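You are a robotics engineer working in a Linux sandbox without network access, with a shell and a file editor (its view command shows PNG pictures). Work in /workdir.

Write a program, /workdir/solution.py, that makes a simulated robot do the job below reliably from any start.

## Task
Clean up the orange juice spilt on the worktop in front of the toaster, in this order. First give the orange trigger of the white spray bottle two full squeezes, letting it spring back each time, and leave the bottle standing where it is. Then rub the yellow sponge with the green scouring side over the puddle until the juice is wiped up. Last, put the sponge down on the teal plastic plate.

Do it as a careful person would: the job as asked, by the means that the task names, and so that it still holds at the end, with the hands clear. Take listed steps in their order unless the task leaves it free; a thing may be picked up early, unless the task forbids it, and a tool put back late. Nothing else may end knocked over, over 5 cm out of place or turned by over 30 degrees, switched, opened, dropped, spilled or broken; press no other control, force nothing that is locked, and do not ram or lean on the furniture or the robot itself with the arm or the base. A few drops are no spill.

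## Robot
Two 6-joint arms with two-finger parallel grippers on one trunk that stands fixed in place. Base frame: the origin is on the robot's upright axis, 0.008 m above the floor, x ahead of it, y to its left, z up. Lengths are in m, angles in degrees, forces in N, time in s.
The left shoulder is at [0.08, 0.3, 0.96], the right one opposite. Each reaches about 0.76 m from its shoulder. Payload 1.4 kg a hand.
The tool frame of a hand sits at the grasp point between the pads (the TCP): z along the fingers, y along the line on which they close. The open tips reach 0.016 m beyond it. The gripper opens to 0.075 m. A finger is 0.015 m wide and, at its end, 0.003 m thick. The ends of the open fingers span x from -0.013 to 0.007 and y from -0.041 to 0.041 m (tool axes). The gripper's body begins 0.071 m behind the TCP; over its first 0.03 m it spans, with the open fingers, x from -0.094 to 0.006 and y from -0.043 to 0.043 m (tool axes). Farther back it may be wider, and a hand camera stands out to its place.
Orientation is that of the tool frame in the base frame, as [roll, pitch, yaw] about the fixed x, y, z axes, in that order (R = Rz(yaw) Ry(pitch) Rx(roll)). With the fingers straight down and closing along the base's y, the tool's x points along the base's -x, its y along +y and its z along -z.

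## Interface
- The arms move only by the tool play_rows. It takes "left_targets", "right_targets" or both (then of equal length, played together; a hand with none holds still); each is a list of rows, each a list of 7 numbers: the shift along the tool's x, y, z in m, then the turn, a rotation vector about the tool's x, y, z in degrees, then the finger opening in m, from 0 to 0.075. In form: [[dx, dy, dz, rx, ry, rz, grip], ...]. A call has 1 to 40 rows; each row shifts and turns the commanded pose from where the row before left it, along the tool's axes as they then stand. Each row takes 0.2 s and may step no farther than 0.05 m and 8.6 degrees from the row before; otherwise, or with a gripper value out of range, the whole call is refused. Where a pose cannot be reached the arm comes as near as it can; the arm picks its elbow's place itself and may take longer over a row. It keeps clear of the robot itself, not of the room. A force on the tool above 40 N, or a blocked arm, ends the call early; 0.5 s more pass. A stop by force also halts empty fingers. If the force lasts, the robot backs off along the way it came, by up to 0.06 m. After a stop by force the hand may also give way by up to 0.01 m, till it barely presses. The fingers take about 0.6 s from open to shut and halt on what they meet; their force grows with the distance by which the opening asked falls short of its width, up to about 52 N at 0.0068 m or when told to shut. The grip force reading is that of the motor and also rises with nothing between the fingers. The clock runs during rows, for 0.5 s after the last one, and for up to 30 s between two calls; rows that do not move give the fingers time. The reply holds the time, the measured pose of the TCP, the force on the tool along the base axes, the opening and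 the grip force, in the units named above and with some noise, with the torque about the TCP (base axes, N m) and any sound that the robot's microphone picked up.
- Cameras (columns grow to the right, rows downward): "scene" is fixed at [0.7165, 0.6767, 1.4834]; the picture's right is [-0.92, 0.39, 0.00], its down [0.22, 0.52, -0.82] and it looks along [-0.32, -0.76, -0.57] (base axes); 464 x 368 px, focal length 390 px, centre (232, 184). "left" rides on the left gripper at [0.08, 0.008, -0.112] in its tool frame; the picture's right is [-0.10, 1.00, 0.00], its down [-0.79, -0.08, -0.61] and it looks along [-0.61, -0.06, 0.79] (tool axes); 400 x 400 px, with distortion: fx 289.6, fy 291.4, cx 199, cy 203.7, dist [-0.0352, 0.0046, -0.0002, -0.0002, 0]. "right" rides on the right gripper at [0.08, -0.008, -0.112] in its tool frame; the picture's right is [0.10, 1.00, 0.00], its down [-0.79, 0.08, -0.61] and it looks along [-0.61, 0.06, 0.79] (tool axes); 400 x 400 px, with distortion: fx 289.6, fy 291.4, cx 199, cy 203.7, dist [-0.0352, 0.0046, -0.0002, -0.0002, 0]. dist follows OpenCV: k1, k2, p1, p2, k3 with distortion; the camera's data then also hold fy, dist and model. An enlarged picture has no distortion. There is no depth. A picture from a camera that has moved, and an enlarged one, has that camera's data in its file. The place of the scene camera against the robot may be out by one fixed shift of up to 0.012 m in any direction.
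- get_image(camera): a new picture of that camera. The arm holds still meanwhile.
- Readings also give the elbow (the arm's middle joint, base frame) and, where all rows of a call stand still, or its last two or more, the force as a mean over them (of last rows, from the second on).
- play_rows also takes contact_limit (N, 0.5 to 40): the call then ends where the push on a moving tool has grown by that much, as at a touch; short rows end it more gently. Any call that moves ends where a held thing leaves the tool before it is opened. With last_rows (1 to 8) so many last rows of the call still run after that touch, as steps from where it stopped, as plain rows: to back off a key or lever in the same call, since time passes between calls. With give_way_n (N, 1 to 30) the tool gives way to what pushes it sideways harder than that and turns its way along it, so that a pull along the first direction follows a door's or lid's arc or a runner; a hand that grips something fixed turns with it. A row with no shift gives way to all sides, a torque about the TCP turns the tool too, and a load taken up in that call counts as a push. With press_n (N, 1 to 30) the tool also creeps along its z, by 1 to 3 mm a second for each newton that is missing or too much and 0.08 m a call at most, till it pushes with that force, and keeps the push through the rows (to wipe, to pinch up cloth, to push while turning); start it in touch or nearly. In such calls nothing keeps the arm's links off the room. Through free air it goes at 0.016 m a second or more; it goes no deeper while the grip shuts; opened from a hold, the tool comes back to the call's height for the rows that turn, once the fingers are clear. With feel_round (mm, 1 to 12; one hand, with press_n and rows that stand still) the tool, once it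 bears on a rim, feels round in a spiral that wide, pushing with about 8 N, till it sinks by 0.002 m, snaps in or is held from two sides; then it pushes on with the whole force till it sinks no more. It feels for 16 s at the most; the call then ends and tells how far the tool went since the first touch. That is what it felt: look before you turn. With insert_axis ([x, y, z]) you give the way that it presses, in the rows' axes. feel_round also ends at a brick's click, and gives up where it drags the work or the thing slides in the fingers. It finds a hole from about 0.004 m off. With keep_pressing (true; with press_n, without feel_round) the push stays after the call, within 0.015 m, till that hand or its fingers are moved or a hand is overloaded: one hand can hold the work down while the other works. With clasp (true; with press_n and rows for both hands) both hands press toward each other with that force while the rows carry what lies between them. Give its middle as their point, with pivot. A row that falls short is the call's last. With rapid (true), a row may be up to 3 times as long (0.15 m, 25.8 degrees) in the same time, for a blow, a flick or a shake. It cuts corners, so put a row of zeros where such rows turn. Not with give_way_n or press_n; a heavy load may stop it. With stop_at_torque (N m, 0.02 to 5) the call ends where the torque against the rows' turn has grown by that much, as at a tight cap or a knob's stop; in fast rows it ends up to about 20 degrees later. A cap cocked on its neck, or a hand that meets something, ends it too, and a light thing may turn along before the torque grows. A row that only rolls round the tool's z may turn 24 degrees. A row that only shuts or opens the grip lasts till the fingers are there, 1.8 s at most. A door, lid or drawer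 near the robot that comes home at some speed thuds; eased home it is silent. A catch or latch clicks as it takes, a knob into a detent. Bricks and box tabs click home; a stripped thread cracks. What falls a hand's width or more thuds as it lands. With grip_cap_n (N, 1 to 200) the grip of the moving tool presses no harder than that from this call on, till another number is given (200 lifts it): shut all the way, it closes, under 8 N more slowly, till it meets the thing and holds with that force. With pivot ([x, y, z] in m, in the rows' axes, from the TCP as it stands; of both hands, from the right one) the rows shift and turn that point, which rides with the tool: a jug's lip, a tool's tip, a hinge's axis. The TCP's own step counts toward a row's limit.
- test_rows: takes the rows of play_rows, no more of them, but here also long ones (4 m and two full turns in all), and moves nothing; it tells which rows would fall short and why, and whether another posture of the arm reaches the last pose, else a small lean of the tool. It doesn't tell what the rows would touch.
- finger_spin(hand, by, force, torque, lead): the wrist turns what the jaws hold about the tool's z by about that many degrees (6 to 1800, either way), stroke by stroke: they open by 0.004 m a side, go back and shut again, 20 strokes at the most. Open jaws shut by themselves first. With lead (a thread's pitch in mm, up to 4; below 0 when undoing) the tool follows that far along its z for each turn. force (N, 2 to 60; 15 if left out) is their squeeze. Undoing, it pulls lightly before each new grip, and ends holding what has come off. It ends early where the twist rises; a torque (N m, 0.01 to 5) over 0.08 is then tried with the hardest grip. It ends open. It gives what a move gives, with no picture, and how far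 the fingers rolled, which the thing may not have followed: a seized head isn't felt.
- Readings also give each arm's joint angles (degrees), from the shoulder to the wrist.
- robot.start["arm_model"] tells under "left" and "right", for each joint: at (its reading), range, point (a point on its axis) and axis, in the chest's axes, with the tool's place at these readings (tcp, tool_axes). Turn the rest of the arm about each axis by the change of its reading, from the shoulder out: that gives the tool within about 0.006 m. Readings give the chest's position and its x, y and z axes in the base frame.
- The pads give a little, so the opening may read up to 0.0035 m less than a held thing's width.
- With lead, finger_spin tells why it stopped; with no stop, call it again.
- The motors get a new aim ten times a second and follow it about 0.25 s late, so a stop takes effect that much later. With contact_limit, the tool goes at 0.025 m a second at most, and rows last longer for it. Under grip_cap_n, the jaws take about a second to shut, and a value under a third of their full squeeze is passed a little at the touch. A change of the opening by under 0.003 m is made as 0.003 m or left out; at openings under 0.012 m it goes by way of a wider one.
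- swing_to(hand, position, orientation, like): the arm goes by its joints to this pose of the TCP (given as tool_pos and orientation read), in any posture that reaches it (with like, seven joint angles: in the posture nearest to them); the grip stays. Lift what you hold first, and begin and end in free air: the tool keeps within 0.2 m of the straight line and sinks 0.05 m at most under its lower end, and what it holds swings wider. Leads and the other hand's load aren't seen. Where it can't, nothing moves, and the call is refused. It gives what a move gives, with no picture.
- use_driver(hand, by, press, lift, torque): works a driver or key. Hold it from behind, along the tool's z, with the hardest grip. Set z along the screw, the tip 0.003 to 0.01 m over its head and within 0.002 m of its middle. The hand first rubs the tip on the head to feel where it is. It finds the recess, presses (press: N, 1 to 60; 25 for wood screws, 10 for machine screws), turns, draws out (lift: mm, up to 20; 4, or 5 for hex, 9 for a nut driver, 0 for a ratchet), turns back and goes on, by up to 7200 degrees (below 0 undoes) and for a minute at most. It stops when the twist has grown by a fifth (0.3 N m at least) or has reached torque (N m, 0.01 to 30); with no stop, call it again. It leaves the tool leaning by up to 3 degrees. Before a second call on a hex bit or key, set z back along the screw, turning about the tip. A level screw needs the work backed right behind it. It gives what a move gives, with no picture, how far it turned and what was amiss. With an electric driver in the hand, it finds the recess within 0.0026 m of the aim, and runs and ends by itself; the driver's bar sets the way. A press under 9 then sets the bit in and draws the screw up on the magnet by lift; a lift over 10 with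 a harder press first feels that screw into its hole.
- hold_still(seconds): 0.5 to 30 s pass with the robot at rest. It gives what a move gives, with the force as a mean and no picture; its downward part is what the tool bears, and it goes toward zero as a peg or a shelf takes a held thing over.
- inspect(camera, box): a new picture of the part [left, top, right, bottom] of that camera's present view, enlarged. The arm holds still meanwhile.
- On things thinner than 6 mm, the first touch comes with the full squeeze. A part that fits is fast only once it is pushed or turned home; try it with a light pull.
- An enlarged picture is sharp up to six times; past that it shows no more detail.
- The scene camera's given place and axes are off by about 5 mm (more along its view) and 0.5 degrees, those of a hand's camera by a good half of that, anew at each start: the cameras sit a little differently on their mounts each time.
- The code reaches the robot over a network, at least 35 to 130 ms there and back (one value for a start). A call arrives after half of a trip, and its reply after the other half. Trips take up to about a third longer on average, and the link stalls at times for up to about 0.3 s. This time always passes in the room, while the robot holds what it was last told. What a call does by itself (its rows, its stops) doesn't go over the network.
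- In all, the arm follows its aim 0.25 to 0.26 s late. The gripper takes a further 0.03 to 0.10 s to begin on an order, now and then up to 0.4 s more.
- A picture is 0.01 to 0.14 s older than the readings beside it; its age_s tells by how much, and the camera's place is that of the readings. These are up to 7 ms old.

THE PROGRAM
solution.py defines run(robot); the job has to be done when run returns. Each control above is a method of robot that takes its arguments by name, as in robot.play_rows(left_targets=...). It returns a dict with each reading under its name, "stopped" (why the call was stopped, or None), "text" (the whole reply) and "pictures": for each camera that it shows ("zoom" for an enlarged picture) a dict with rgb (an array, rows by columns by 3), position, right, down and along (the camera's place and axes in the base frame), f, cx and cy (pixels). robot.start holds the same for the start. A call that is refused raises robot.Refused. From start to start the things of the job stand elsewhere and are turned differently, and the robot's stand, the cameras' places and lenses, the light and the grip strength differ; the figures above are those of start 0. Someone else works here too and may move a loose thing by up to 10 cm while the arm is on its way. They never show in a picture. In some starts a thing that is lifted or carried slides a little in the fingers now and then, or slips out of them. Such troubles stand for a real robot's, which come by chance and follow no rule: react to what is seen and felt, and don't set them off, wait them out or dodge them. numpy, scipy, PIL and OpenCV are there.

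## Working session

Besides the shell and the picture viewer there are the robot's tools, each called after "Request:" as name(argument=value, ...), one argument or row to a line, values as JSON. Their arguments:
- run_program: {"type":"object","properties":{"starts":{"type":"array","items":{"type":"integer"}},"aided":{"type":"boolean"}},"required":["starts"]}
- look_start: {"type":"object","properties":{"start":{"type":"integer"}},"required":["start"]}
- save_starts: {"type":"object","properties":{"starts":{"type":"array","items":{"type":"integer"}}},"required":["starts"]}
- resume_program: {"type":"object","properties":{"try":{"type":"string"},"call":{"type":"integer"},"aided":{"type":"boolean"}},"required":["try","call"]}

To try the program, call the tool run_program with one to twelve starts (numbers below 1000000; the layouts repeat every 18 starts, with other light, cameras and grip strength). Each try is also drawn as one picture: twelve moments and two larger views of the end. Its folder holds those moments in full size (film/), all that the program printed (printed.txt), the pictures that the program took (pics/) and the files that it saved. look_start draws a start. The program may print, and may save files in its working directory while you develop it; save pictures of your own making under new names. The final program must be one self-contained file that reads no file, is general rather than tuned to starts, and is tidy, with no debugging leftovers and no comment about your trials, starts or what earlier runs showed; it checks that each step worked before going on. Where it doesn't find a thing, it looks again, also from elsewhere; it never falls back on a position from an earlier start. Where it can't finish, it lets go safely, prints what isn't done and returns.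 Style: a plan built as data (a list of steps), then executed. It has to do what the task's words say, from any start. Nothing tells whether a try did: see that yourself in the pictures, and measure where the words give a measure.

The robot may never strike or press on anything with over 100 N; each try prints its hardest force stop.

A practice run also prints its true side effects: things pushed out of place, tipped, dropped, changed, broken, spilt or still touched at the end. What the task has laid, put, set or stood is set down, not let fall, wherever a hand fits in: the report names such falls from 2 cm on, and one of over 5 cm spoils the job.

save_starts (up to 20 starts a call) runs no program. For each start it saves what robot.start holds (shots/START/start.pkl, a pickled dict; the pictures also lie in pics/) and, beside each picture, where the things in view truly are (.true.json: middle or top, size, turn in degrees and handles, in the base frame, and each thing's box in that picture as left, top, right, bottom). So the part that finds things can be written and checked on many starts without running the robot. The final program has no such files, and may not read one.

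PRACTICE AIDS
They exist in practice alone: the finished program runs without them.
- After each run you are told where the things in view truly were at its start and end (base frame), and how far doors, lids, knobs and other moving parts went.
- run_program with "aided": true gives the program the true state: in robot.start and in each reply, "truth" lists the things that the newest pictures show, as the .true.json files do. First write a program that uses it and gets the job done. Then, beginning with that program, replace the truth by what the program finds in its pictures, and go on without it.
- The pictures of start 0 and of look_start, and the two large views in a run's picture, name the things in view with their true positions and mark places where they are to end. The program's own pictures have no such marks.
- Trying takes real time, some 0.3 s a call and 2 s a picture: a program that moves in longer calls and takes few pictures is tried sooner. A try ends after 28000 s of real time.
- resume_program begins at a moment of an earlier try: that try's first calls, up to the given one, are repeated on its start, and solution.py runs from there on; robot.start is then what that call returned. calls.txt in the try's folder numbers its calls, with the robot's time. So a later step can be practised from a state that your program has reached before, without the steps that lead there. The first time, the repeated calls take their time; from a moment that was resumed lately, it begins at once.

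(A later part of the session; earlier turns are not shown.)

View /workdir/dev/t.png

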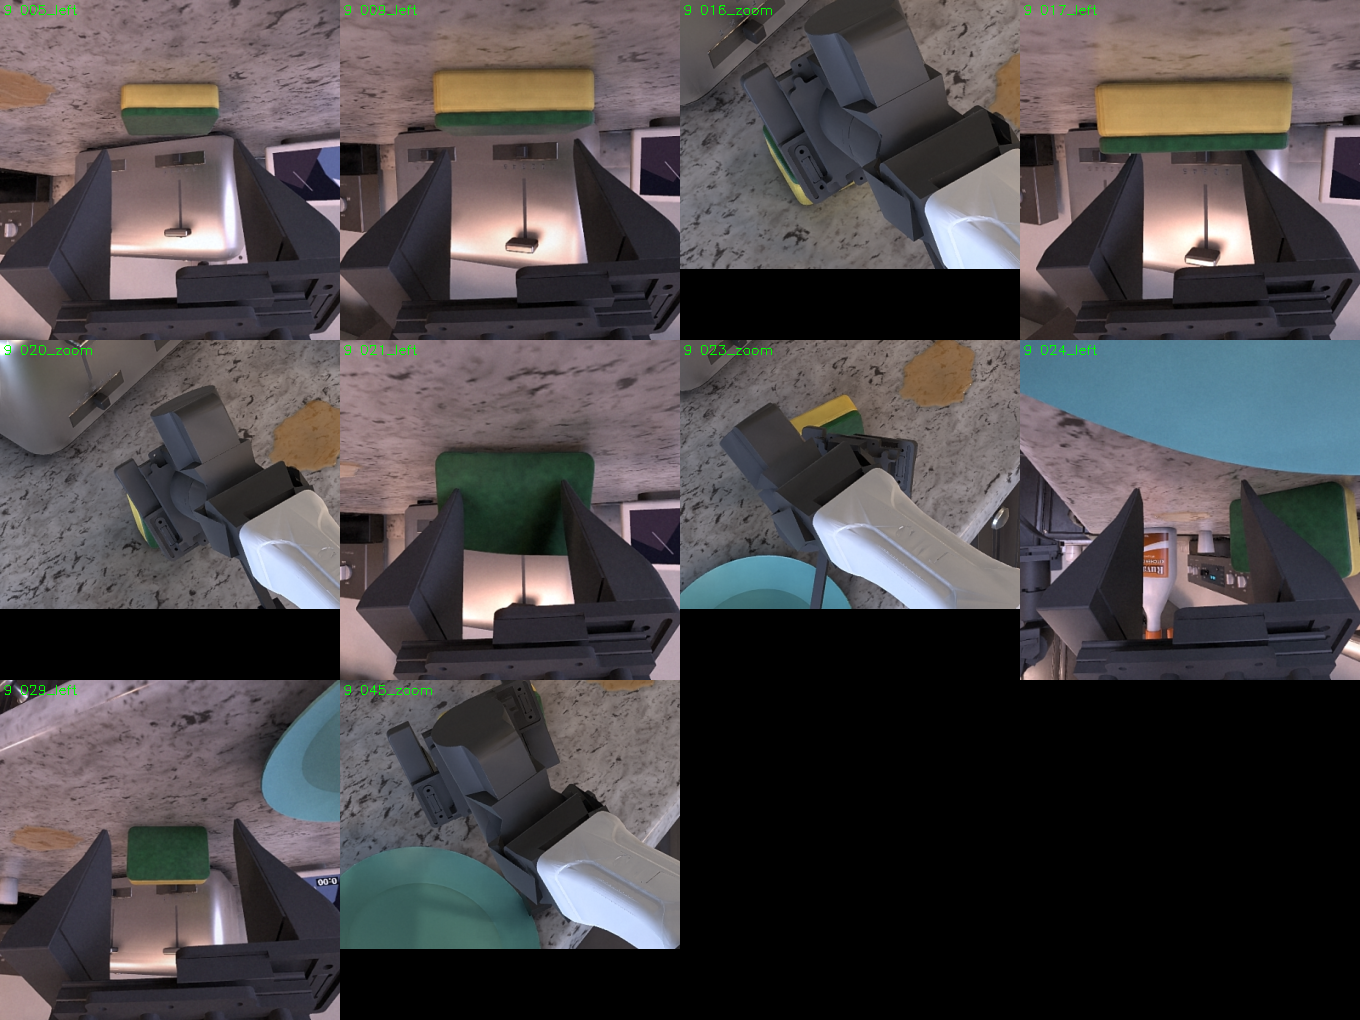

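```bash
cd /workdir/dev; ls; ls parts; cat parts/a_head.py parts/b_arm.py
```

```text
col.py
data.py
dbg.py
e0.py
e1.py
e2.py
e3.py
e4.py
e5.py
e6.py
f2.py
feas.py
fing.py
fing2.py
fing3.py
hfit.py
kin.py
lag.py
lib0.py
m0.png
m1.png
mont.py
parts
rect.py
t.png
tb.py
tile.py
tr.py
a_head.py
b_arm.py
c_vision.py
"""Spray twice, wipe up the juice with the sponge, and put the sponge on the plate.

The scene camera finds the things, the hand cameras guide the last centimetres, and heights
are felt. Lengths are in metres and angles in degrees, in the robot's base frame.
"""
from collections import namedtuple
from itertools import product

import cv2
import numpy as np
from scipy.optimize import least_squares
from scipy.spatial.transform import Rotation

UP = np.array([0.0, 0.0, 1.0])
OPEN = 0.075
USUAL_WORKTOP = 0.91                # only where the search for the real height begins
SPONGE_SIZE = np.array([0.09, 0.06, 0.031])
PLATE_RADIUS, PLATE_HEIGHT = 0.095, 0.022
BOTTLE_RADIUS, BOTTLE_HEIGHT = 0.06, 0.27
COLLAR_FOOT = 0.21                  # height of the bottle's collar over its foot


class Failed(Exception):
    """A step cannot be done."""


# ---------------------------------------------------------------- geometry

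def unit(vector):
    return np.asarray(vector, float) / np.linalg.norm(vector)


def towards(heading):
    return np.array([np.cos(np.radians(heading)), np.sin(np.radians(heading)), 0.0])


def heading_of(vector):
    return float(np.degrees(np.arctan2(vector[1], vector[0])))


def wrap(angle, period=360):
    return (angle + period / 2) % period - period / 2


def flat_distance(a, b):
    return np.linalg.norm((np.asarray(a) - b)[..., :2], axis=-1)


def at_height(point, height):
    return np.array([point[0], point[1], height])


def turn(rotation_vector):
    return cv2.Rodrigues(np.radians(np.asarray(rotation_vector, float)))[0]


def turn_between(start, end):
    """Rotation vector from one orientation to another, in the axes of the first."""
    return Rotation.from_matrix(start.T @ end).as_rotvec(degrees=True)


def hand_axes(heading, dip):
    """Tool axes for fingers that point along heading, dip below level and close level."""
    along = towards(heading) * np.cos(np.radians(dip)) - UP * np.sin(np.radians(dip))
    across = towards(heading + 90)
    return np.column_stack([np.cross(across, along), across, along])


# ---------------------------------------------------------------- arms

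class Kinematics:
    """A swivel, three parallel pitch joints, and a wrist that yaws and rolls."""

    def __init__(self, model, start):
        chest, chest_axes = np.array(start["chest position"]), np.array(start["chest axes"])
        self.at, self.limits = np.array(model["at"]), np.array(model["range"])
        self.points = points = np.array(model["point"]) @ chest_axes + chest
        self.hinges = hinges = np.array(model["axis"]) @ chest_axes
        self.place = np.array(model["tcp"]) @ chest_axes + chest
        self.axes = (np.array(model["tool_axes"]) @ chest_axes).T
        wrist = points[6] + hinges[6] * ((points[5] - points[6]) @ hinges[6])
        self.wrist = self.axes.T @ (wrist - self.place)
        self.links = np.linalg.norm([points[3] - points[1], points[4] - points[3], wrist - points[4]], axis=1)
        self.shoulder_offset = (points[1] - points[0]) @ np.cross(hinges[1], UP)
        self.senses = np.sign([hinges[0][2], 1, 0, 1, 1, hinges[5] @ np.cross(wrist - points[4], hinges[1]),
                               hinges[6] @ self.axes[:, 2]])
        self.zeros = np.zeros(7)
        self.zeros = self.at - self.joints(self.place, self.axes)
        self.limits[2] = -360, 360
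        self.limits[3, 0] = self.zeros[3] + 6

    def pose(self, joints):
        place, axes = self.place, self.axes
        for point, hinge, angle in list(zip(self.points, self.hinges, joints - self.at))[::-1]:
            swing = turn(hinge * angle)
            place, axes = point + swing @ (place - point), swing @ axes
        return place, axes

    def joints(self, place, axes):
        """Joint readings for a pose; too far away, the elbow comes out straight."""
        upper, fore, hand = self.links
        wrist = place + axes @ self.wrist
        swivel = heading_of(wrist - self.points[0])
        out, side = towards(swivel), towards(swivel + 90)
        link = unit(axes[:, 2] - side * (axes[:, 2] @ side))
        hinge = np.cross(link, side)
        reach = (wrist - link * hand - self.points[0]) @ out - self.shoulder_offset
        rise = (wrist - link * hand - self.points[1]) @ UP
        elbow = np.arccos(np.clip((reach ** 2 + rise ** 2 - upper ** 2 - fore ** 2) / (2 * upper * fore), -1, 1))
        shoulder = np.arctan2(reach, rise) - np.arctan2(fore * np.sin(elbow), upper + fore * np.cos(elbow))
        pitch = wrap(np.arctan2(link @ out, link[2]) - shoulder - elbow, 2 * np.pi)
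        yaw = np.arcsin(np.clip(axes[:, 2] @ side, -1, 1))
        roll = np.arctan2(axes[:, 1] @ hinge, -axes[:, 0] @ hinge)
        return self.zeros + self.senses * np.r_[swivel, np.degrees([shoulder, 0, elbow, pitch, yaw, roll])]

    def slack(self, place, axes):
        """Degrees left to the nearest joint limit; below zero where the pose is out of reach."""
        joints = self.joints(place, axes)
        return min((joints - self.limits[:, 0]).min(), (self.limits[:, 1] - joints).min())


class Arm:
    """One arm: its readings, and the pose that it has been told to take."""

    FRICTION_LAG = np.array([0.17, 0.42, 0.0, 0.4, 0.33, 0.22, 0.2])

    def __init__(self, robot, side):
        self.robot, self.side = robot, side
        self.kinematics = Kinematics(robot.start["arm_model"][side], robot.start)
        self.base = self.kinematics.points[0]
        self.read(robot.start)
        self.aim, self.aim_axes, self.opening = self.place, self.axes, OPEN
        self.mount_votes = None
        self.lag = np.zeros(7)      # how far friction holds each joint behind its aim

    def read(self, reply):
        self.place = np.array(reply[self.side + "_tool_pos"])
        self.axes = Rotation.from_euler("xyz", reply[self.side + "_orientation"], degrees=True).as_matrix()
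        self.force = np.array(reply[self.side + "_force"])
        self.width = reply[self.side + "_gripper_width"]
        self.squeeze = reply[self.side + "_grasp_force"]

    def bearing(self, point):
        return heading_of(point - self.base)

    def reaches(self, poses, slack=1.0):
        return all(self.kinematics.slack(*pose) >= slack for pose in poses)

    def follow(self, poses, openings=None, **options):
        """Play one row for each pose. False if the arm was stopped or fell short."""
        openings = [self.opening] * len(poses) if openings is None else openings
        rows = []
        for (place, axes), opening in zip(poses, openings):
            shift, twist = self.aim_axes.T @ (place - self.aim), turn_between(self.aim_axes, axes)
            rows.append([float(value) for value in (*shift, *twist, opening)])
            change = self.kinematics.joints(place, axes) - self.kinematics.joints(self.aim, self.aim_axes)
            self.lag = np.clip(self.lag + change, -self.FRICTION_LAG, self.FRICTION_LAG)
            self.aim, self.aim_axes, self.opening = place, axes, opening
        for first in range(0, len(rows), 40):
            reply = self.robot.play_rows(**{self.side + "_targets": rows[first:first + 40]}, **options)
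            self.read(reply)
            if reply["stopped"] or "out of reach" in reply["text"]:
                self.aim, self.aim_axes = self.place, self.axes
                return False
        return True

    def line(self, place, axes=None, speed=0.1):
        return straight((self.aim, self.aim_axes), (place, self.aim_axes if axes is None else axes), speed)

    def move(self, place, axes=None, speed=0.1, **options):
        return self.follow(self.line(place, axes, speed), **options)

    def settle(self, place, axes, speed=0.06, within=0.0012, tries=3):
        """Bring the reading to a pose in free air, aiming past it by the joints' lag and sag."""
        joints, limits = self.kinematics.joints, self.kinematics.limits
        for _ in range(tries):
            way = joints(place, axes) - joints(self.place, self.axes)
            lag = np.where(np.abs(way) > 0.1, np.sign(way) * self.FRICTION_LAG, self.lag)
            aim = joints(self.aim, self.aim_axes) + way + lag - self.lag
            self.move(*self.kinematics.pose(np.clip(aim, limits[:, 0] + 0.6, limits[:, 1] - 0.6)), speed)
            if np.linalg.norm(self.place - place) < within:
                break

    def grip(self, opening, **options):
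        return self.follow([(self.aim, self.aim_axes)] * 3, [opening] * 3, **options)

    def arc(self, start, end):
        """Poses that the hand passes when all joints turn evenly."""
        limits = self.kinematics.limits
        first, last = (np.clip(self.kinematics.joints(*pose), limits[:, 0] + 1, limits[:, 1] - 1)
                       for pose in (start, end))
        count = int(np.abs(last - first).max() / 4) + 2
        stations = [start] + [self.kinematics.pose(q) for q in np.linspace(first, last, count)[1:-1]] + [end]
        return [pose for a, b in zip(stations, stations[1:]) for pose in straight(a, b, 0.22)]


def straight(start, end, speed):
    """Poses, one for each row, on the straight way between two poses."""
    twist = turn_between(start[1], end[1])
    count = int(max(np.linalg.norm(end[0] - start[0]) / (0.2 * speed), np.linalg.norm(twist) / 7)) + 1
    return [(start[0] + (end[0] - start[0]) * share, start[1] @ turn(twist * share))
            for share in np.arange(1, count + 1) / count]
```

```bash
cd /workdir/dev; cat parts/c_vision.py; cat dbg.py; cat data.py; cat tile.py tb.py
```

```text
# ---------------------------------------------------------------- pictures

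def grown(mask, pixels):
    size = 2 * int(round(pixels)) + 1
    disc = cv2.getStructuringElement(cv2.MORPH_ELLIPSE, (size, size))
    return cv2.dilate(mask.astype(np.uint8), disc) > 0


def closed(mask, pixels):
    return ~grown(~grown(mask, pixels), pixels)


def blobs(mask):
    """(area, middle, mask) of each connected part, the largest first."""
    count, labels, stats, middles = cv2.connectedComponentsWithStats(mask.astype(np.uint8))
    areas = stats[:, cv2.CC_STAT_AREA]
    order = sorted(range(1, count), key=lambda i: -areas[i])[:40]
    return [(areas[i], middles[i], labels == i) for i in order if areas[i] >= 6]


class View:
    """A picture without distortion and colour cast, and the camera that took it."""

    def __init__(self, picture, cast=None):
        rgb, self.f = picture["rgb"], picture["f"]
        self.centre = np.array([picture["cx"], picture["cy"]])
        self.origin = np.array(picture["position"], float)
        self.axes = np.column_stack([picture["right"], picture["down"], picture["along"]])
        if "dist" in picture:
            ideal, real = (np.array([[self.f, 0, self.centre[0]], [0, fy, self.centre[1]], [0, 0, 1]])
                           for fy in (self.f, picture.get("fy", self.f)))
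            rgb = cv2.undistort(rgb, real, np.array(picture["dist"], float), None, ideal)
        smooth = cv2.GaussianBlur(rgb.astype(np.float32), (0, 0), 0.9)
        self.logs = np.log(smooth + 8)
        self.light = smooth.mean(axis=2)
        red, blue = (self.logs[..., channel] - self.logs[..., 1] for channel in (0, 2))
        if cast is None:
            plain = (self.light >= np.median(self.light)) & (np.hypot(red, blue) < 0.3)
            cast = (np.median(red[plain]), np.median(blue[plain])) if plain.any() else (0, 0)
        self.cast, self.red, self.blue = cast, red - cast[0], blue - cast[1]
        self.hidden = np.ones(self.light.shape, bool)
        self.hidden[2:-2, 2:-2] = False

    def depth(self, points):
        return (points - self.origin) @ self.axes[:, 2]

    def project(self, points):
        local = (points - self.origin) @ self.axes
        return self.centre + self.f * local[..., :2] / np.maximum(local[..., 2:], 0.005)

    def ray(self, pixels):
        return (pixels - self.centre) / self.f @ self.axes[:, :2].T + self.axes[:, 2]

    def on_level(self, pixels, height):
        rays = self.ray(np.asarray(pixels, float))
        return self.origin + rays * (height - self.origin[2]) / rays[..., 2:]

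    def scale(self, point):
        """Pixels per metre at a point."""
        return self.f / max(self.depth(point), 0.02)

    def silhouette(self, parts):
        """Mask of convex parts, each given by its corner points."""
        mask = np.zeros(self.light.shape, np.uint8)
        for part in parts:
            pixels = np.clip(self.project(part), -5000, 5000).round().astype(np.int32)
            cv2.fillConvexPoly(mask, cv2.convexHull(pixels), 1)
        return mask > 0

    def coloured(self, colour):
        """Mask of a colour, with its rim where the colour has half its strength."""
        red, blue = self.red, self.blue
        r, g, b = (np.exp(self.logs[..., 1] + tint) for tint in (red, 0, blue))
        if colour == "orange":
            sure, strength = (red > 0.2) & (red - blue > 0.42), r - (g + b) / 2
        elif colour == "teal":
            sure, strength = (red < -0.17) & (blue > 0.36 * red) & (blue < 0.2) & (self.light > 50), g - r
        elif colour == "green":
            sure, strength = (red < -0.16) & (blue < 0.36 * red) & (red + blue < -0.36), g - np.maximum(r, b)
        else:
            sure, strength = (red >= -0.16) & (blue < -0.22) & (red < -0.5 * blue), np.minimum(r, g) - b
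        sure = cv2.morphologyEx(sure.astype(np.uint8), cv2.MORPH_OPEN, np.ones((2, 2), np.uint8))
        peak = cv2.dilate(strength * sure, np.ones((7, 7), np.uint8))
        return closed(grown(sure, 2) & (strength > 0.45 * peak), 1) & ~self.hidden

    def outline(self, mask, count=150):
        """Evenly spread points of a mask's rim, without those where something hides it."""
        rims = cv2.findContours(mask.astype(np.uint8), cv2.RETR_EXTERNAL, cv2.CHAIN_APPROX_NONE)[0]
        points = np.vstack([np.zeros((0, 2), int)] + [rim[:, 0] for rim in rims])
        points = points[~grown(self.hidden, 3)[points[:, 1], points[:, 0]]]
        return points[::max(1, len(points) // count)].astype(float)


# ---------------------------------------------------------------- shapes of the things

def ring(radius, height, count=32):
    return np.array([towards(360 * i / count) * radius + UP * height for i in range(count)])


def prism(profile, half_width):
    return np.array([[x, y, z] for x, z in profile for y in (-half_width, half_width)])


def sponge_layer(low, high, rounding=0.007):
    half = SPONGE_SIZE[:2] / 2 - rounding
    return np.vstack([ring(rounding, z, 12) + [sx * half[0], sy * half[1], 0]
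                      for sx, sy, z in product((-1, 1), (-1, 1), (low, high))])


def spray_head(pull=0.0):
    """The head's orange parts: origin in the collar's foot, x along the nozzle."""
    pivot = np.array([0.035, 0.0, 0.038])
    knee = [(0.0407, 0.0112), (0.0472, 0.0112)]
    trigger = [prism(knee + [(0.033, 0.035), (0.040, 0.0365)], 0.007),
               prism(knee + [(0.040, -0.0084), (0.0447, -0.0084)], 0.007)]
    collar = np.vstack([ring(0.0165, 0), ring(0.0165, 0.0165)])
    stem = np.vstack([ring(0.0108, 0.015), ring(0.0108, 0.0283)])
    nozzle = prism(product((0.045, 0.058), (0.0422, 0.0575)), 0.0077)
    return Shape({"orange": [collar, stem, nozzle]
                  + [(part - pivot) @ turn([0, pull, 0]).T + pivot for part in trigger]}, head_covers)


def head_covers(eye):
    """White parts in front of the orange ones, as seen from eye."""
    flank = [(-0.018, 0.029), (0.012, 0.030), (0.045, 0.0395), (0.045, 0.06), (-0.018, 0.058)]
    covers = [np.array([[x, np.copysign(0.011, eye[1]), z] for x, z in flank])]
    if eye[2] < 0:
        covers.append(np.vstack([ring(0.0138, -0.03), ring(0.0138, 0.0015)]))
    return covers


Shape = namedtuple("Shape", "parts covers", defaults=[lambda eye: []])
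SPRAY_HEAD = spray_head()
SPONGE = Shape({"green": [sponge_layer(0.008, 0.0155)], "all": [sponge_layer(-0.0155, 0.0155)]})
PLATE = Shape({"teal": [np.vstack([ring(PLATE_RADIUS, PLATE_HEIGHT, 48), ring(0.065, 0.002)])]})


class Seen(namedtuple("Seen", "place axes match")):
    """The pose of a thing, and how well its shape matched the picture (0 to 1)."""

    @property
    def heading(self):
        return heading_of(self.axes[:, 0])

    def posed(self, parts):
        return [part @ self.axes.T + self.place for part in parts]

    def covers(self, shape, view):
        return self.posed(shape.covers(self.axes.T @ (view.origin - self.place)))


def rim_distance(view, points, parts):
    """Signed distance, in pixels, of picture points from the silhouette of convex parts."""
    nearest = np.full(len(points), np.inf)
    for part in parts:
        pixels = view.project(part)
        hull = pixels[cv2.convexHull(pixels.astype(np.float32), returnPoints=False)[:, 0]]
        edges = np.roll(hull, -1, axis=0) - hull
        normals = edges[:, ::-1] * [1, -1] / (np.linalg.norm(edges, axis=1, keepdims=True) + 1e-12)
        nearest = np.minimum(nearest, (points @ normals.T - (hull * normals).sum(axis=1)).max(axis=1))
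    return nearest + 0.5


def fit_shape(view, shape, masks, guess, orientations, doubt):
    """Pose in which a shape's outlines best match those of the masks.

    doubt holds how far the guess may be off in height, and the orientations in tilt.
    """
    outlines = {colour: view.outline(mask) for colour, mask in masks.items()}
    if min(len(points) for points in outlines.values()) < 15:
        return None
    tolerance = 1.0 + 0.0005 * view.scale(guess)
    first = next(iter(shape.parts))

    def posed(x, axes):
        return Seen(guess + x[:3] / 1000, turn([x[3], x[4], 0]) @ turn(UP * x[5]) @ axes, 0.0)

    def misfit(x, axes):
        seen = posed(x, axes)
        covers = seen.covers(shape, view)
        return np.concatenate([np.maximum(rim_distance(view, outlines[colour], seen.posed(parts)),
                                          1 - rim_distance(view, outlines[colour], covers))
                               for colour, parts in shape.parts.items()]) / tolerance

    def residuals(x, axes, softness):
        errors = misfit(x, axes) / softness
        return np.r_[0.5 * np.sign(errors) * np.sqrt(np.log1p(errors ** 2)),
                     x[2] / 1000 / doubt[0], x[3:5] / doubt[1]]

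    def rough_fit(axes):
        drawn = view.project(np.mean([part.mean(axis=0) for part in shape.parts[first]], axis=0) @ axes.T + guess)
        shift = (view.ray(outlines[first].mean(axis=0)) - view.ray(drawn)) * view.depth(guess)
        return least_squares(residuals, np.r_[shift * 1000, 0, 0, 0], args=(axes, 5), method="lm",
                             max_nfev=100), axes

    rough = sorted(map(rough_fit, orientations), key=lambda entry: entry[0].cost)[:3]
    fine = [(least_squares(residuals, fit.x, args=(axes, 1), method="lm", max_nfev=300), axes)
            for fit, axes in rough]
    fit, axes = min(fine, key=lambda entry: entry[0].cost)
    seen = posed(fit.x, axes)
    drawn = view.silhouette(seen.posed(shape.parts[first])) & ~view.silhouette(seen.covers(shape, view)) & ~view.hidden
    filled = masks[first][drawn].mean() if drawn.any() else 0.0
    return seen._replace(match=float(min(filled, np.mean(np.abs(misfit(fit.x, axes)) < 1.5))))


# ---------------------------------------------------------------- hand cameras

FINGER_OUTLINE = np.array([[-0.0439, 0.038, -0.036], [-0.0055, 0.038, 0.0154], [0.0056, 0.038, 0.0155],
                           [0.0056, 0.0402, 0.0155], [0.0082, 0.0438, -0.0148], [0.0095, 0.0486, -0.031]])
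FINGER_ROOT = np.array([[-0.09, 0.038, -0.071], [0.013, 0.038, -0.071], [0.013, 0.066, -0.071]])
PALM = np.array(list(product((-0.094, 0.015), (-0.12, 0.12), (-0.062, -0.1))))
MOUNT_SHIFTS = np.array(list(product(np.arange(-7, 7.1, 0.5), np.arange(-7, 7.1, 0.5), range(-11, 12)))) / 1000


def hand_view(arm):
    """Picture of the hand's camera, whose place is set right by the open fingers in it."""
    view = View(arm.robot.get_image(camera=arm.side)["pictures"][arm.side])

    def fingers(points):
        return [(points - [0, (OPEN - arm.width) / 2, 0]) * [1, side, 1] @ arm.axes.T + arm.place
                for side in (-1, 1)]

    if arm.width > OPEN - 0.001:
        votes = sum(edge_votes(view, start, end) for finger in fingers(FINGER_OUTLINE)
                    for start, end in zip(finger, finger[1:]))
        arm.mount_votes = votes if arm.mount_votes is None else arm.mount_votes + votes
    if arm.mount_votes is not None:
        view.origin = view.origin - view.axes @ MOUNT_SHIFTS[np.argsort(arm.mount_votes)[-8:]].mean(axis=0)
    gripper = (fingers(FINGER_OUTLINE[:5]) + fingers(np.vstack([FINGER_OUTLINE[[0, 4, 5]], FINGER_ROOT]))
               + [PALM @ arm.axes.T + arm.place])
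    view.hidden |= grown(view.silhouette(gripper), 2)
    return view


def edge_votes(view, start, end):
    """Contrast across a straight edge, for each shift that the camera may have on its mount."""
    run = view.project(end) - view.project(start)
    count = int(min(np.linalg.norm(run), 25)) + 1
    points = start + (end - start) * (np.arange(count)[:, None] + 0.5) / count
    pixels = view.project(points + (MOUNT_SHIFTS @ view.axes.T)[:, None])
    sides = [cv2.remap(view.logs, (pixels + side * unit([-run[1], run[0]])).astype(np.float32), None,
                       cv2.INTER_LINEAR) for side in (-1, 1)]
    return np.sqrt(np.linalg.norm(sides[0] - sides[1], axis=-1)).sum(axis=1)


# ---------------------------------------------------------------- finding things

FIXED_CAMERA, HAND_CAMERA = (0.006, 0.5), (0.03, 2.5)


def headings(*angles):
    return [turn(UP * angle) for angle in angles]


def fit_head(view, guess, orientations, doubt, shape=SPRAY_HEAD):
    scale, mask = view.scale(guess), np.zeros_like(view.hidden)
    for area, middle, blob in blobs(closed(view.coloured("orange"), 0.002 * scale)):
        if np.linalg.norm(middle - view.project(guess + UP * 0.025)) < 0.085 * scale and 2e-5 < area / scale ** 2 < 3e-3:
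            mask |= blob
    return fit_shape(view, shape, {"orange": mask}, guess, orientations, doubt)


def fit_sponge(view, green, height, doubt):
    guess = view.on_level(np.argwhere(green).mean(axis=0)[::-1], height + 0.015) - UP * 0.015
    both = closed(green | view.coloured("yellow"), 1 + 0.002 * view.scale(guess)) & ~view.hidden
    whole = np.any([blob for _, _, blob in blobs(both) if (blob & green).any()], axis=0)
    return fit_shape(view, SPONGE, {"green": green, "all": whole}, guess, headings(0, 45, 90, 135), doubt)



import pickle as _pk, atexit as _ae
np.set_printoptions(suppress=True,linewidth=220,precision=4)
class Spy:
    def __init__(s,r): s._r=r; s.start=r.start; s.Refused=r.Refused; s.log=[('start',{},r.start)]; s.txt=[]
    def __getattr__(s,n):
        def f(**k):
            r=getattr(s._r,n)(**k); s.log.append((n,k,r))
            if n=='play_rows':
                sd='left' if 'left_targets' in k else 'right'
                ex=[l for l in r['text'].split('\n') if not l.startswith(('time','left_','right_','chest')) and 'joints allow' not in l]
                s.say(f"#{len(s.log)-1} t={r['time']} {sd[0]} n={len(k[sd+'_targets'])}",r[sd+'_tool_pos'],'F',r[sd+'_force'],'w',r[sd+'_gripper_width'],r[sd+'_grasp_force'],'q',[round(x) for x in r[sd+'_joint angles']],{a:b for a,b in k.items() if 'targets' not in a} or '',r['stopped'] or '',ex or '')
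            else: s.say(f"#{len(s.log)-1}",n,k)
            return r
        return f
    def say(s,*a): s.txt.append(' '.join(str(x) for x in a))
    def close(s):
        open('trace.txt','w').write('\n'.join(s.txt)+'\n'); _pk.dump(s.log,open('log.pkl','wb'))
def thing(r,name):
    return next((t for t in r['truth'] if t['name'].endswith(name)),None)
_run=run
def run(robot):
    global say
    spy=Spy(robot); say=spy.say
    try: _run(spy)
    finally: spy.close()
import pickle,json,glob,numpy as np
from feas import pud,bp,syaw
def starts(): return sorted(int(f.split('/')[-2]) for f in glob.glob('/workdir/shots/*/start.pkl'))
def start(s): return pickle.load(open(f'/workdir/shots/{s}/start.pkl','rb'))
TR={}
for s in starts():
    TR.setdefault(s%18,{}).update({x['name']:x for x in json.load(open(f'/workdir/shots/{s}/pics/000_scene.true.json'))['things']})
for l,t in TR.items():
    z=t['plastic plate']['foot_top_z'][0]; t['z']=z
    if 'spray bottle' not in t: t['spray bottle']=dict(centre=[0.6,0.1315,z+.135],yaw=-90.5,foot_top_z=[z,z+.27])
    b=t['spray bottle']; a=np.radians(b['yaw']+130+90)
    t['puddle']=np.array([b['centre'][0]+.204*np.cos(a),b['centre'][1]+.204*np.sin(a),z]); t['syaw']=syaw(t['sponge'])
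import sys,cv2,numpy as np,glob,os
out=sys.argv[1]; cols=int(sys.argv[2]); sz=int(sys.argv[3]); fs=sys.argv[4:]
ims=[]
for f in fs:
    im=cv2.imread(f); h,w=im.shape[:2]; k=sz/max(h,w); im=cv2.resize(im,(int(w*k),int(h*k)),interpolation=cv2.INTER_AREA if k<1 else cv2.INTER_CUBIC)
    c=np.zeros((sz,sz,3),np.uint8); c[:im.shape[0],:im.shape[1]]=im
    p=f.split('/'); lab=(p[-3].split('_')[-1][5:]+' ' if len(p)>2 else '')+p[-1][:-4]
    cv2.putText(c,lab,(3,14),0,0.45,(0,255,0),1); ims.append(c)
while len(ims)%cols: ims.append(np.zeros_like(ims[0]))
cv2.imwrite(out,np.vstack([np.hstack(ims[i:i+cols]) for i in range(0,len(ims),cols)]))
import pickle,sys
L=pickle.load(open(sys.argv[1]+'/log.pkl','rb'))
for i,(n,k,r) in enumerate(L):
    if r.get('truth') and r['pictures']:
        T={t['name']:t for t in r['truth']}; o=[]
        for nm in sys.argv[2:]:
            for kk,t in T.items():
                if kk.endswith(nm): o+=[nm]+[t[a] for a in('centre','yaw','tilt','now','top_z') if a in t]
        print(i,n,*o)
```

```bash
cd /workdir/dev; cat e0.py e4.py e5.py e6.py; ls /workdir /workdir/runs /workdir/shots
```

```text
def park(arm,az):
    arm.move(arm.aim+UP*max(0,0.96-arm.aim[2])-towards(arm.bearing(arm.aim))*0.02)
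    arm.follow(arm.arc((arm.aim,arm.aim_axes),(at_height(arm.base+towards(az)*0.27,1.08),hand_axes(az,60))))
def zoom(robot,X,rad):
    v=View(robot.start['pictures']['scene']); u,vv=v.project(X); h=max(31,rad*v.scale(X)); w=h*464/368
    return View(robot.inspect(camera='scene',box=[int(max(0,u-w)),int(max(0,vv-h)),int(min(464,u+w)),int(min(368,vv+h))])['pictures']['zoom'],v.cast)
def park(arm,az):
    arm.move(arm.aim+UP*max(0,0.96-arm.aim[2])-towards(arm.bearing(arm.aim))*0.02)
    arm.follow(arm.arc((arm.aim,arm.aim_axes),(at_height(arm.base+towards(az)*0.27,1.08),hand_axes(az,60))))
def run(robot):
    s=robot.start; L,R=Arm(robot,'left'),Arm(robot,'right')
    b=thing(s,'spray bottle'); nz=b['yaw']+180
    g0=g=np.array([*b['centre'][:2],b['foot_top_z'][0]+.21])-towards(nz)*.0025
    park(R,0)
    A=hand_axes(nz-90+3,-8); head=Seen(g,turn(UP*nz),1)
    def target(back,u,z):
        return head.place+head.axes@[u,back,z]-A[:,2]*0.008
    def look(tag):
        v=hand_view(R); h=fit_head(v,head.place,headings(nz),HAND_CAMERA); t=thing(robot.log[-1][2],'spray bottle') or {}
        say('>',tag,((h.place-g0)*1e3).round(1),round(h.heading-nz,1),round(h.match,2),'pad in head',(h.axes.T@(R.place+R.axes[:,2]*.008-h.place)*1e3).round(1),'err',((R.place-R.aim)*1e3).round(1),t.get('centre'),t.get('yaw'),t.get('tilt'))
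        return h
    R.follow(R.arc((R.aim,R.aim_axes),(target(.09,.015,0),A))); head=look('far')
    for u,z in ((.0145,0),(.0145,.004),(.0145,-.004),(.0145,.008),(.0145,-.008),(.0145,.012),(.0145,-.012)):
        for i in range(2):
            R.move(target(.03,u,z)+(R.aim-R.place)*i*.7,speed=0.05); head=look((u,z))
        R.move(R.aim+target(0,u,z)-R.place,speed=0.03); look('in')
        if z in(0,.008): say(0); zoom(robot,g0,.07)
        R.move(R.aim+head.axes[:,1]*0.045,speed=0.05)
def zoom(robot,X,rad):
    v=View(robot.start['pictures']['scene']); u,vv=v.project(X); h=max(31,rad*v.scale(X)); w=h*464/368
    return robot.inspect(camera='scene',box=[int(max(0,u-w)),int(max(0,vv-h)),int(min(464,u+w)),int(min(368,vv+h))])
def park(arm,az):
    arm.move(arm.aim+UP*max(0,0.96-arm.aim[2])-towards(arm.bearing(arm.aim))*0.02)
    arm.follow(arm.arc((arm.aim,arm.aim_axes),(at_height(arm.base+towards(az)*0.27,1.08),hand_axes(az,60))))
def zoom(robot,X,rad):
    v=View(robot.start['pictures']['scene']); u,vv=v.project(X); h=max(31,rad*v.scale(X)); w=h*464/368
    return View(robot.inspect(camera='scene',box=[int(max(0,u-w)),int(max(0,vv-h)),int(min(464,u+w)),int(min(368,vv+h))])['pictures']['zoom'],v.cast)
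def run(robot):
    s=robot.start; L,R=Arm(robot,'left'),Arm(robot,'right')
    c0=np.array(thing(s,'sponge')['centre']); pud=np.array([.545,.028,.919])
    park(L,0); zoom(robot,pud,.08)
    sp=Seen(c0,turn(UP*-29),1); dip=55; h=-29
    def look(tag):
        v=hand_view(L); g=np.any([b for a,m,b in blobs(v.coloured('green')) if a>100],axis=0); f=fit_sponge(v,g,c0[2],HAND_CAMERA); t=thing(robot.log[-1][2],'sponge') or {}
        say('>',tag,((f.place-c0)*1e3).round(1),round(wrap(f.heading,180),1),np.degrees(f.axes[:2,2]).round(1),round(f.match,2),'in tool',(L.axes.T@(f.place-L.place)*1e3).round(1),t.get('centre'),t.get('top_z'))
        return f
    def grasp(): return sp.place-towards(h)*0.01+UP*0.007
    L.follow(L.arc((L.aim,L.aim_axes),(grasp()+UP*.07-towards(h)*.05,hand_axes(h,dip+5)))); sp=look('far'); h=wrap(sp.heading,180)
    L.settle(grasp()+UP*.04-towards(h)*.02,hand_axes(h,dip)); sp=look('near'); h=wrap(sp.heading,180); A=hand_axes(h,dip)
    L.settle(grasp()+UP*.03,A); look('over')
    L.settle(grasp(),A); look('at')
    for w in(.062,.056,.05,.044): L.grip(w)
    look('held')
    z=L.place[2]
    L.move(L.aim+UP*.03); look('lifted')
    p=at_height(pud-towards(h)*.01,z)
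    L.move(p+UP*.02); 
    for dz in(.01,.005,0,-.005,-.01,-.015,-.02): L.move(p+UP*dz); say('dz',dz)
    zoom(robot,pud,.08)
    L.move(p-UP*.02+[0,.04,0],speed=.06); L.move(p+UP*.04+[0,.06,0]);  L.move(p+UP*.06-towards(h)*.12); hand_view(L); zoom(robot,pud,.08)
    L.move(p+UP*.02+[0,.05,0]); L.move(p-UP*.02+[0,.05,0])
    for dx in(-.02,0,.02):
        for dy in(-.05,.05): L.move(p-UP*.02+[dx,dy,0],speed=.06)
    L.move(p+UP*.04+[0,.06,0]);  L.move(p+UP*.06-towards(h)*.12); hand_view(L); zoom(robot,pud,.08)
def run(robot):
    s=robot.start; L,R=Arm(robot,'left'),Arm(robot,'right')
    c0=np.array(thing(s,'sponge')['centre'])
    park(L,0)
    sp=Seen(c0,turn(UP*65),1); dip=33; h=L.bearing(c0)
    def look(tag):
        v=hand_view(L); g=blobs(v.coloured('green'))[0][2]; f=fit_sponge(v,g,c0[2],HAND_CAMERA); t=thing(robot.log[-1][2],'sponge') or {}
        say('>',tag,((f.place-c0)*1e3).round(1),round(wrap(f.heading,180),1),np.degrees(f.axes[:2,2]).round(1),round(f.match,2),'in tool',(L.axes.T@(f.place-L.place)*1e3).round(1),t.get('centre'),t.get('top_z'))
        return f
    A=hand_axes(h,dip); TIP=np.array([.0056,0,.0155])
    def top(): return sp.place+UP*.0155-A@TIP
    L.follow(L.arc((L.aim,L.aim_axes),(top()+UP*.05-towards(h)*.10,hand_axes(h,45)))); sp=look('far')
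    L.settle(top()+UP*.015-towards(h)*.02,A); sp=look('near')
    L.grip(.06)
    say('slack',L.kinematics.slack(top(),A))
    L.settle(top()+UP*.01,A)
    L.move(L.aim-UP*.035,speed=.04); zoom(robot,c0,.1); hand_view(L)
    p=L.aim+A@TIP
    B=hand_axes(h,45); L.move(p-towards(h)*.07-B@TIP,B,speed=.04); zoom(robot,c0,.14); hand_view(L)
    B=hand_axes(h-50,45); L.move(p-towards(h)*.14-B@TIP,B,speed=.02); zoom(robot,c0-towards(h)*.1,.14); hand_view(L)
    L.move(L.aim+UP*.06); L.grip(OPEN); L.move(L.aim-towards(h)*.06,hand_axes(h,55)); look('after')
    L.move(np.array([.62,.12,1.0]),hand_axes(-30,25)); 
    for z in np.arange(.98,.92,-.005): L.move(np.array([.62,.12,z])); say('aim z',round(z,3),'cam z',round((L.place+L.axes@[.08,.008,-.112])[2],4))
    zoom(robot,L.place-towards(-30)*.08,.12)
    L.move(L.aim+UP*.06)
/workdir:
dev
pics
runs
shots
solution.py
start0

/workdir/runs:
002_start0
004_start62
005_start5
005_start7
008_start5
009_start7
010_start14
011_start9

/workdir/shots:
0
1
10
11
12
13
14
15
16
17
18
19
2
20
21
22
23
24
25
26
27
28
29
3
30
31
32
33
34
35
36
37
38
39
4
40
41
42
43
44
45
46
47
48
49
5
50
51
52
53
54
55
56
57
58
59
6
60
61
62
63
64
65
66
67
68
69
7
70
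71
72
73
74
75
76
80
9
```

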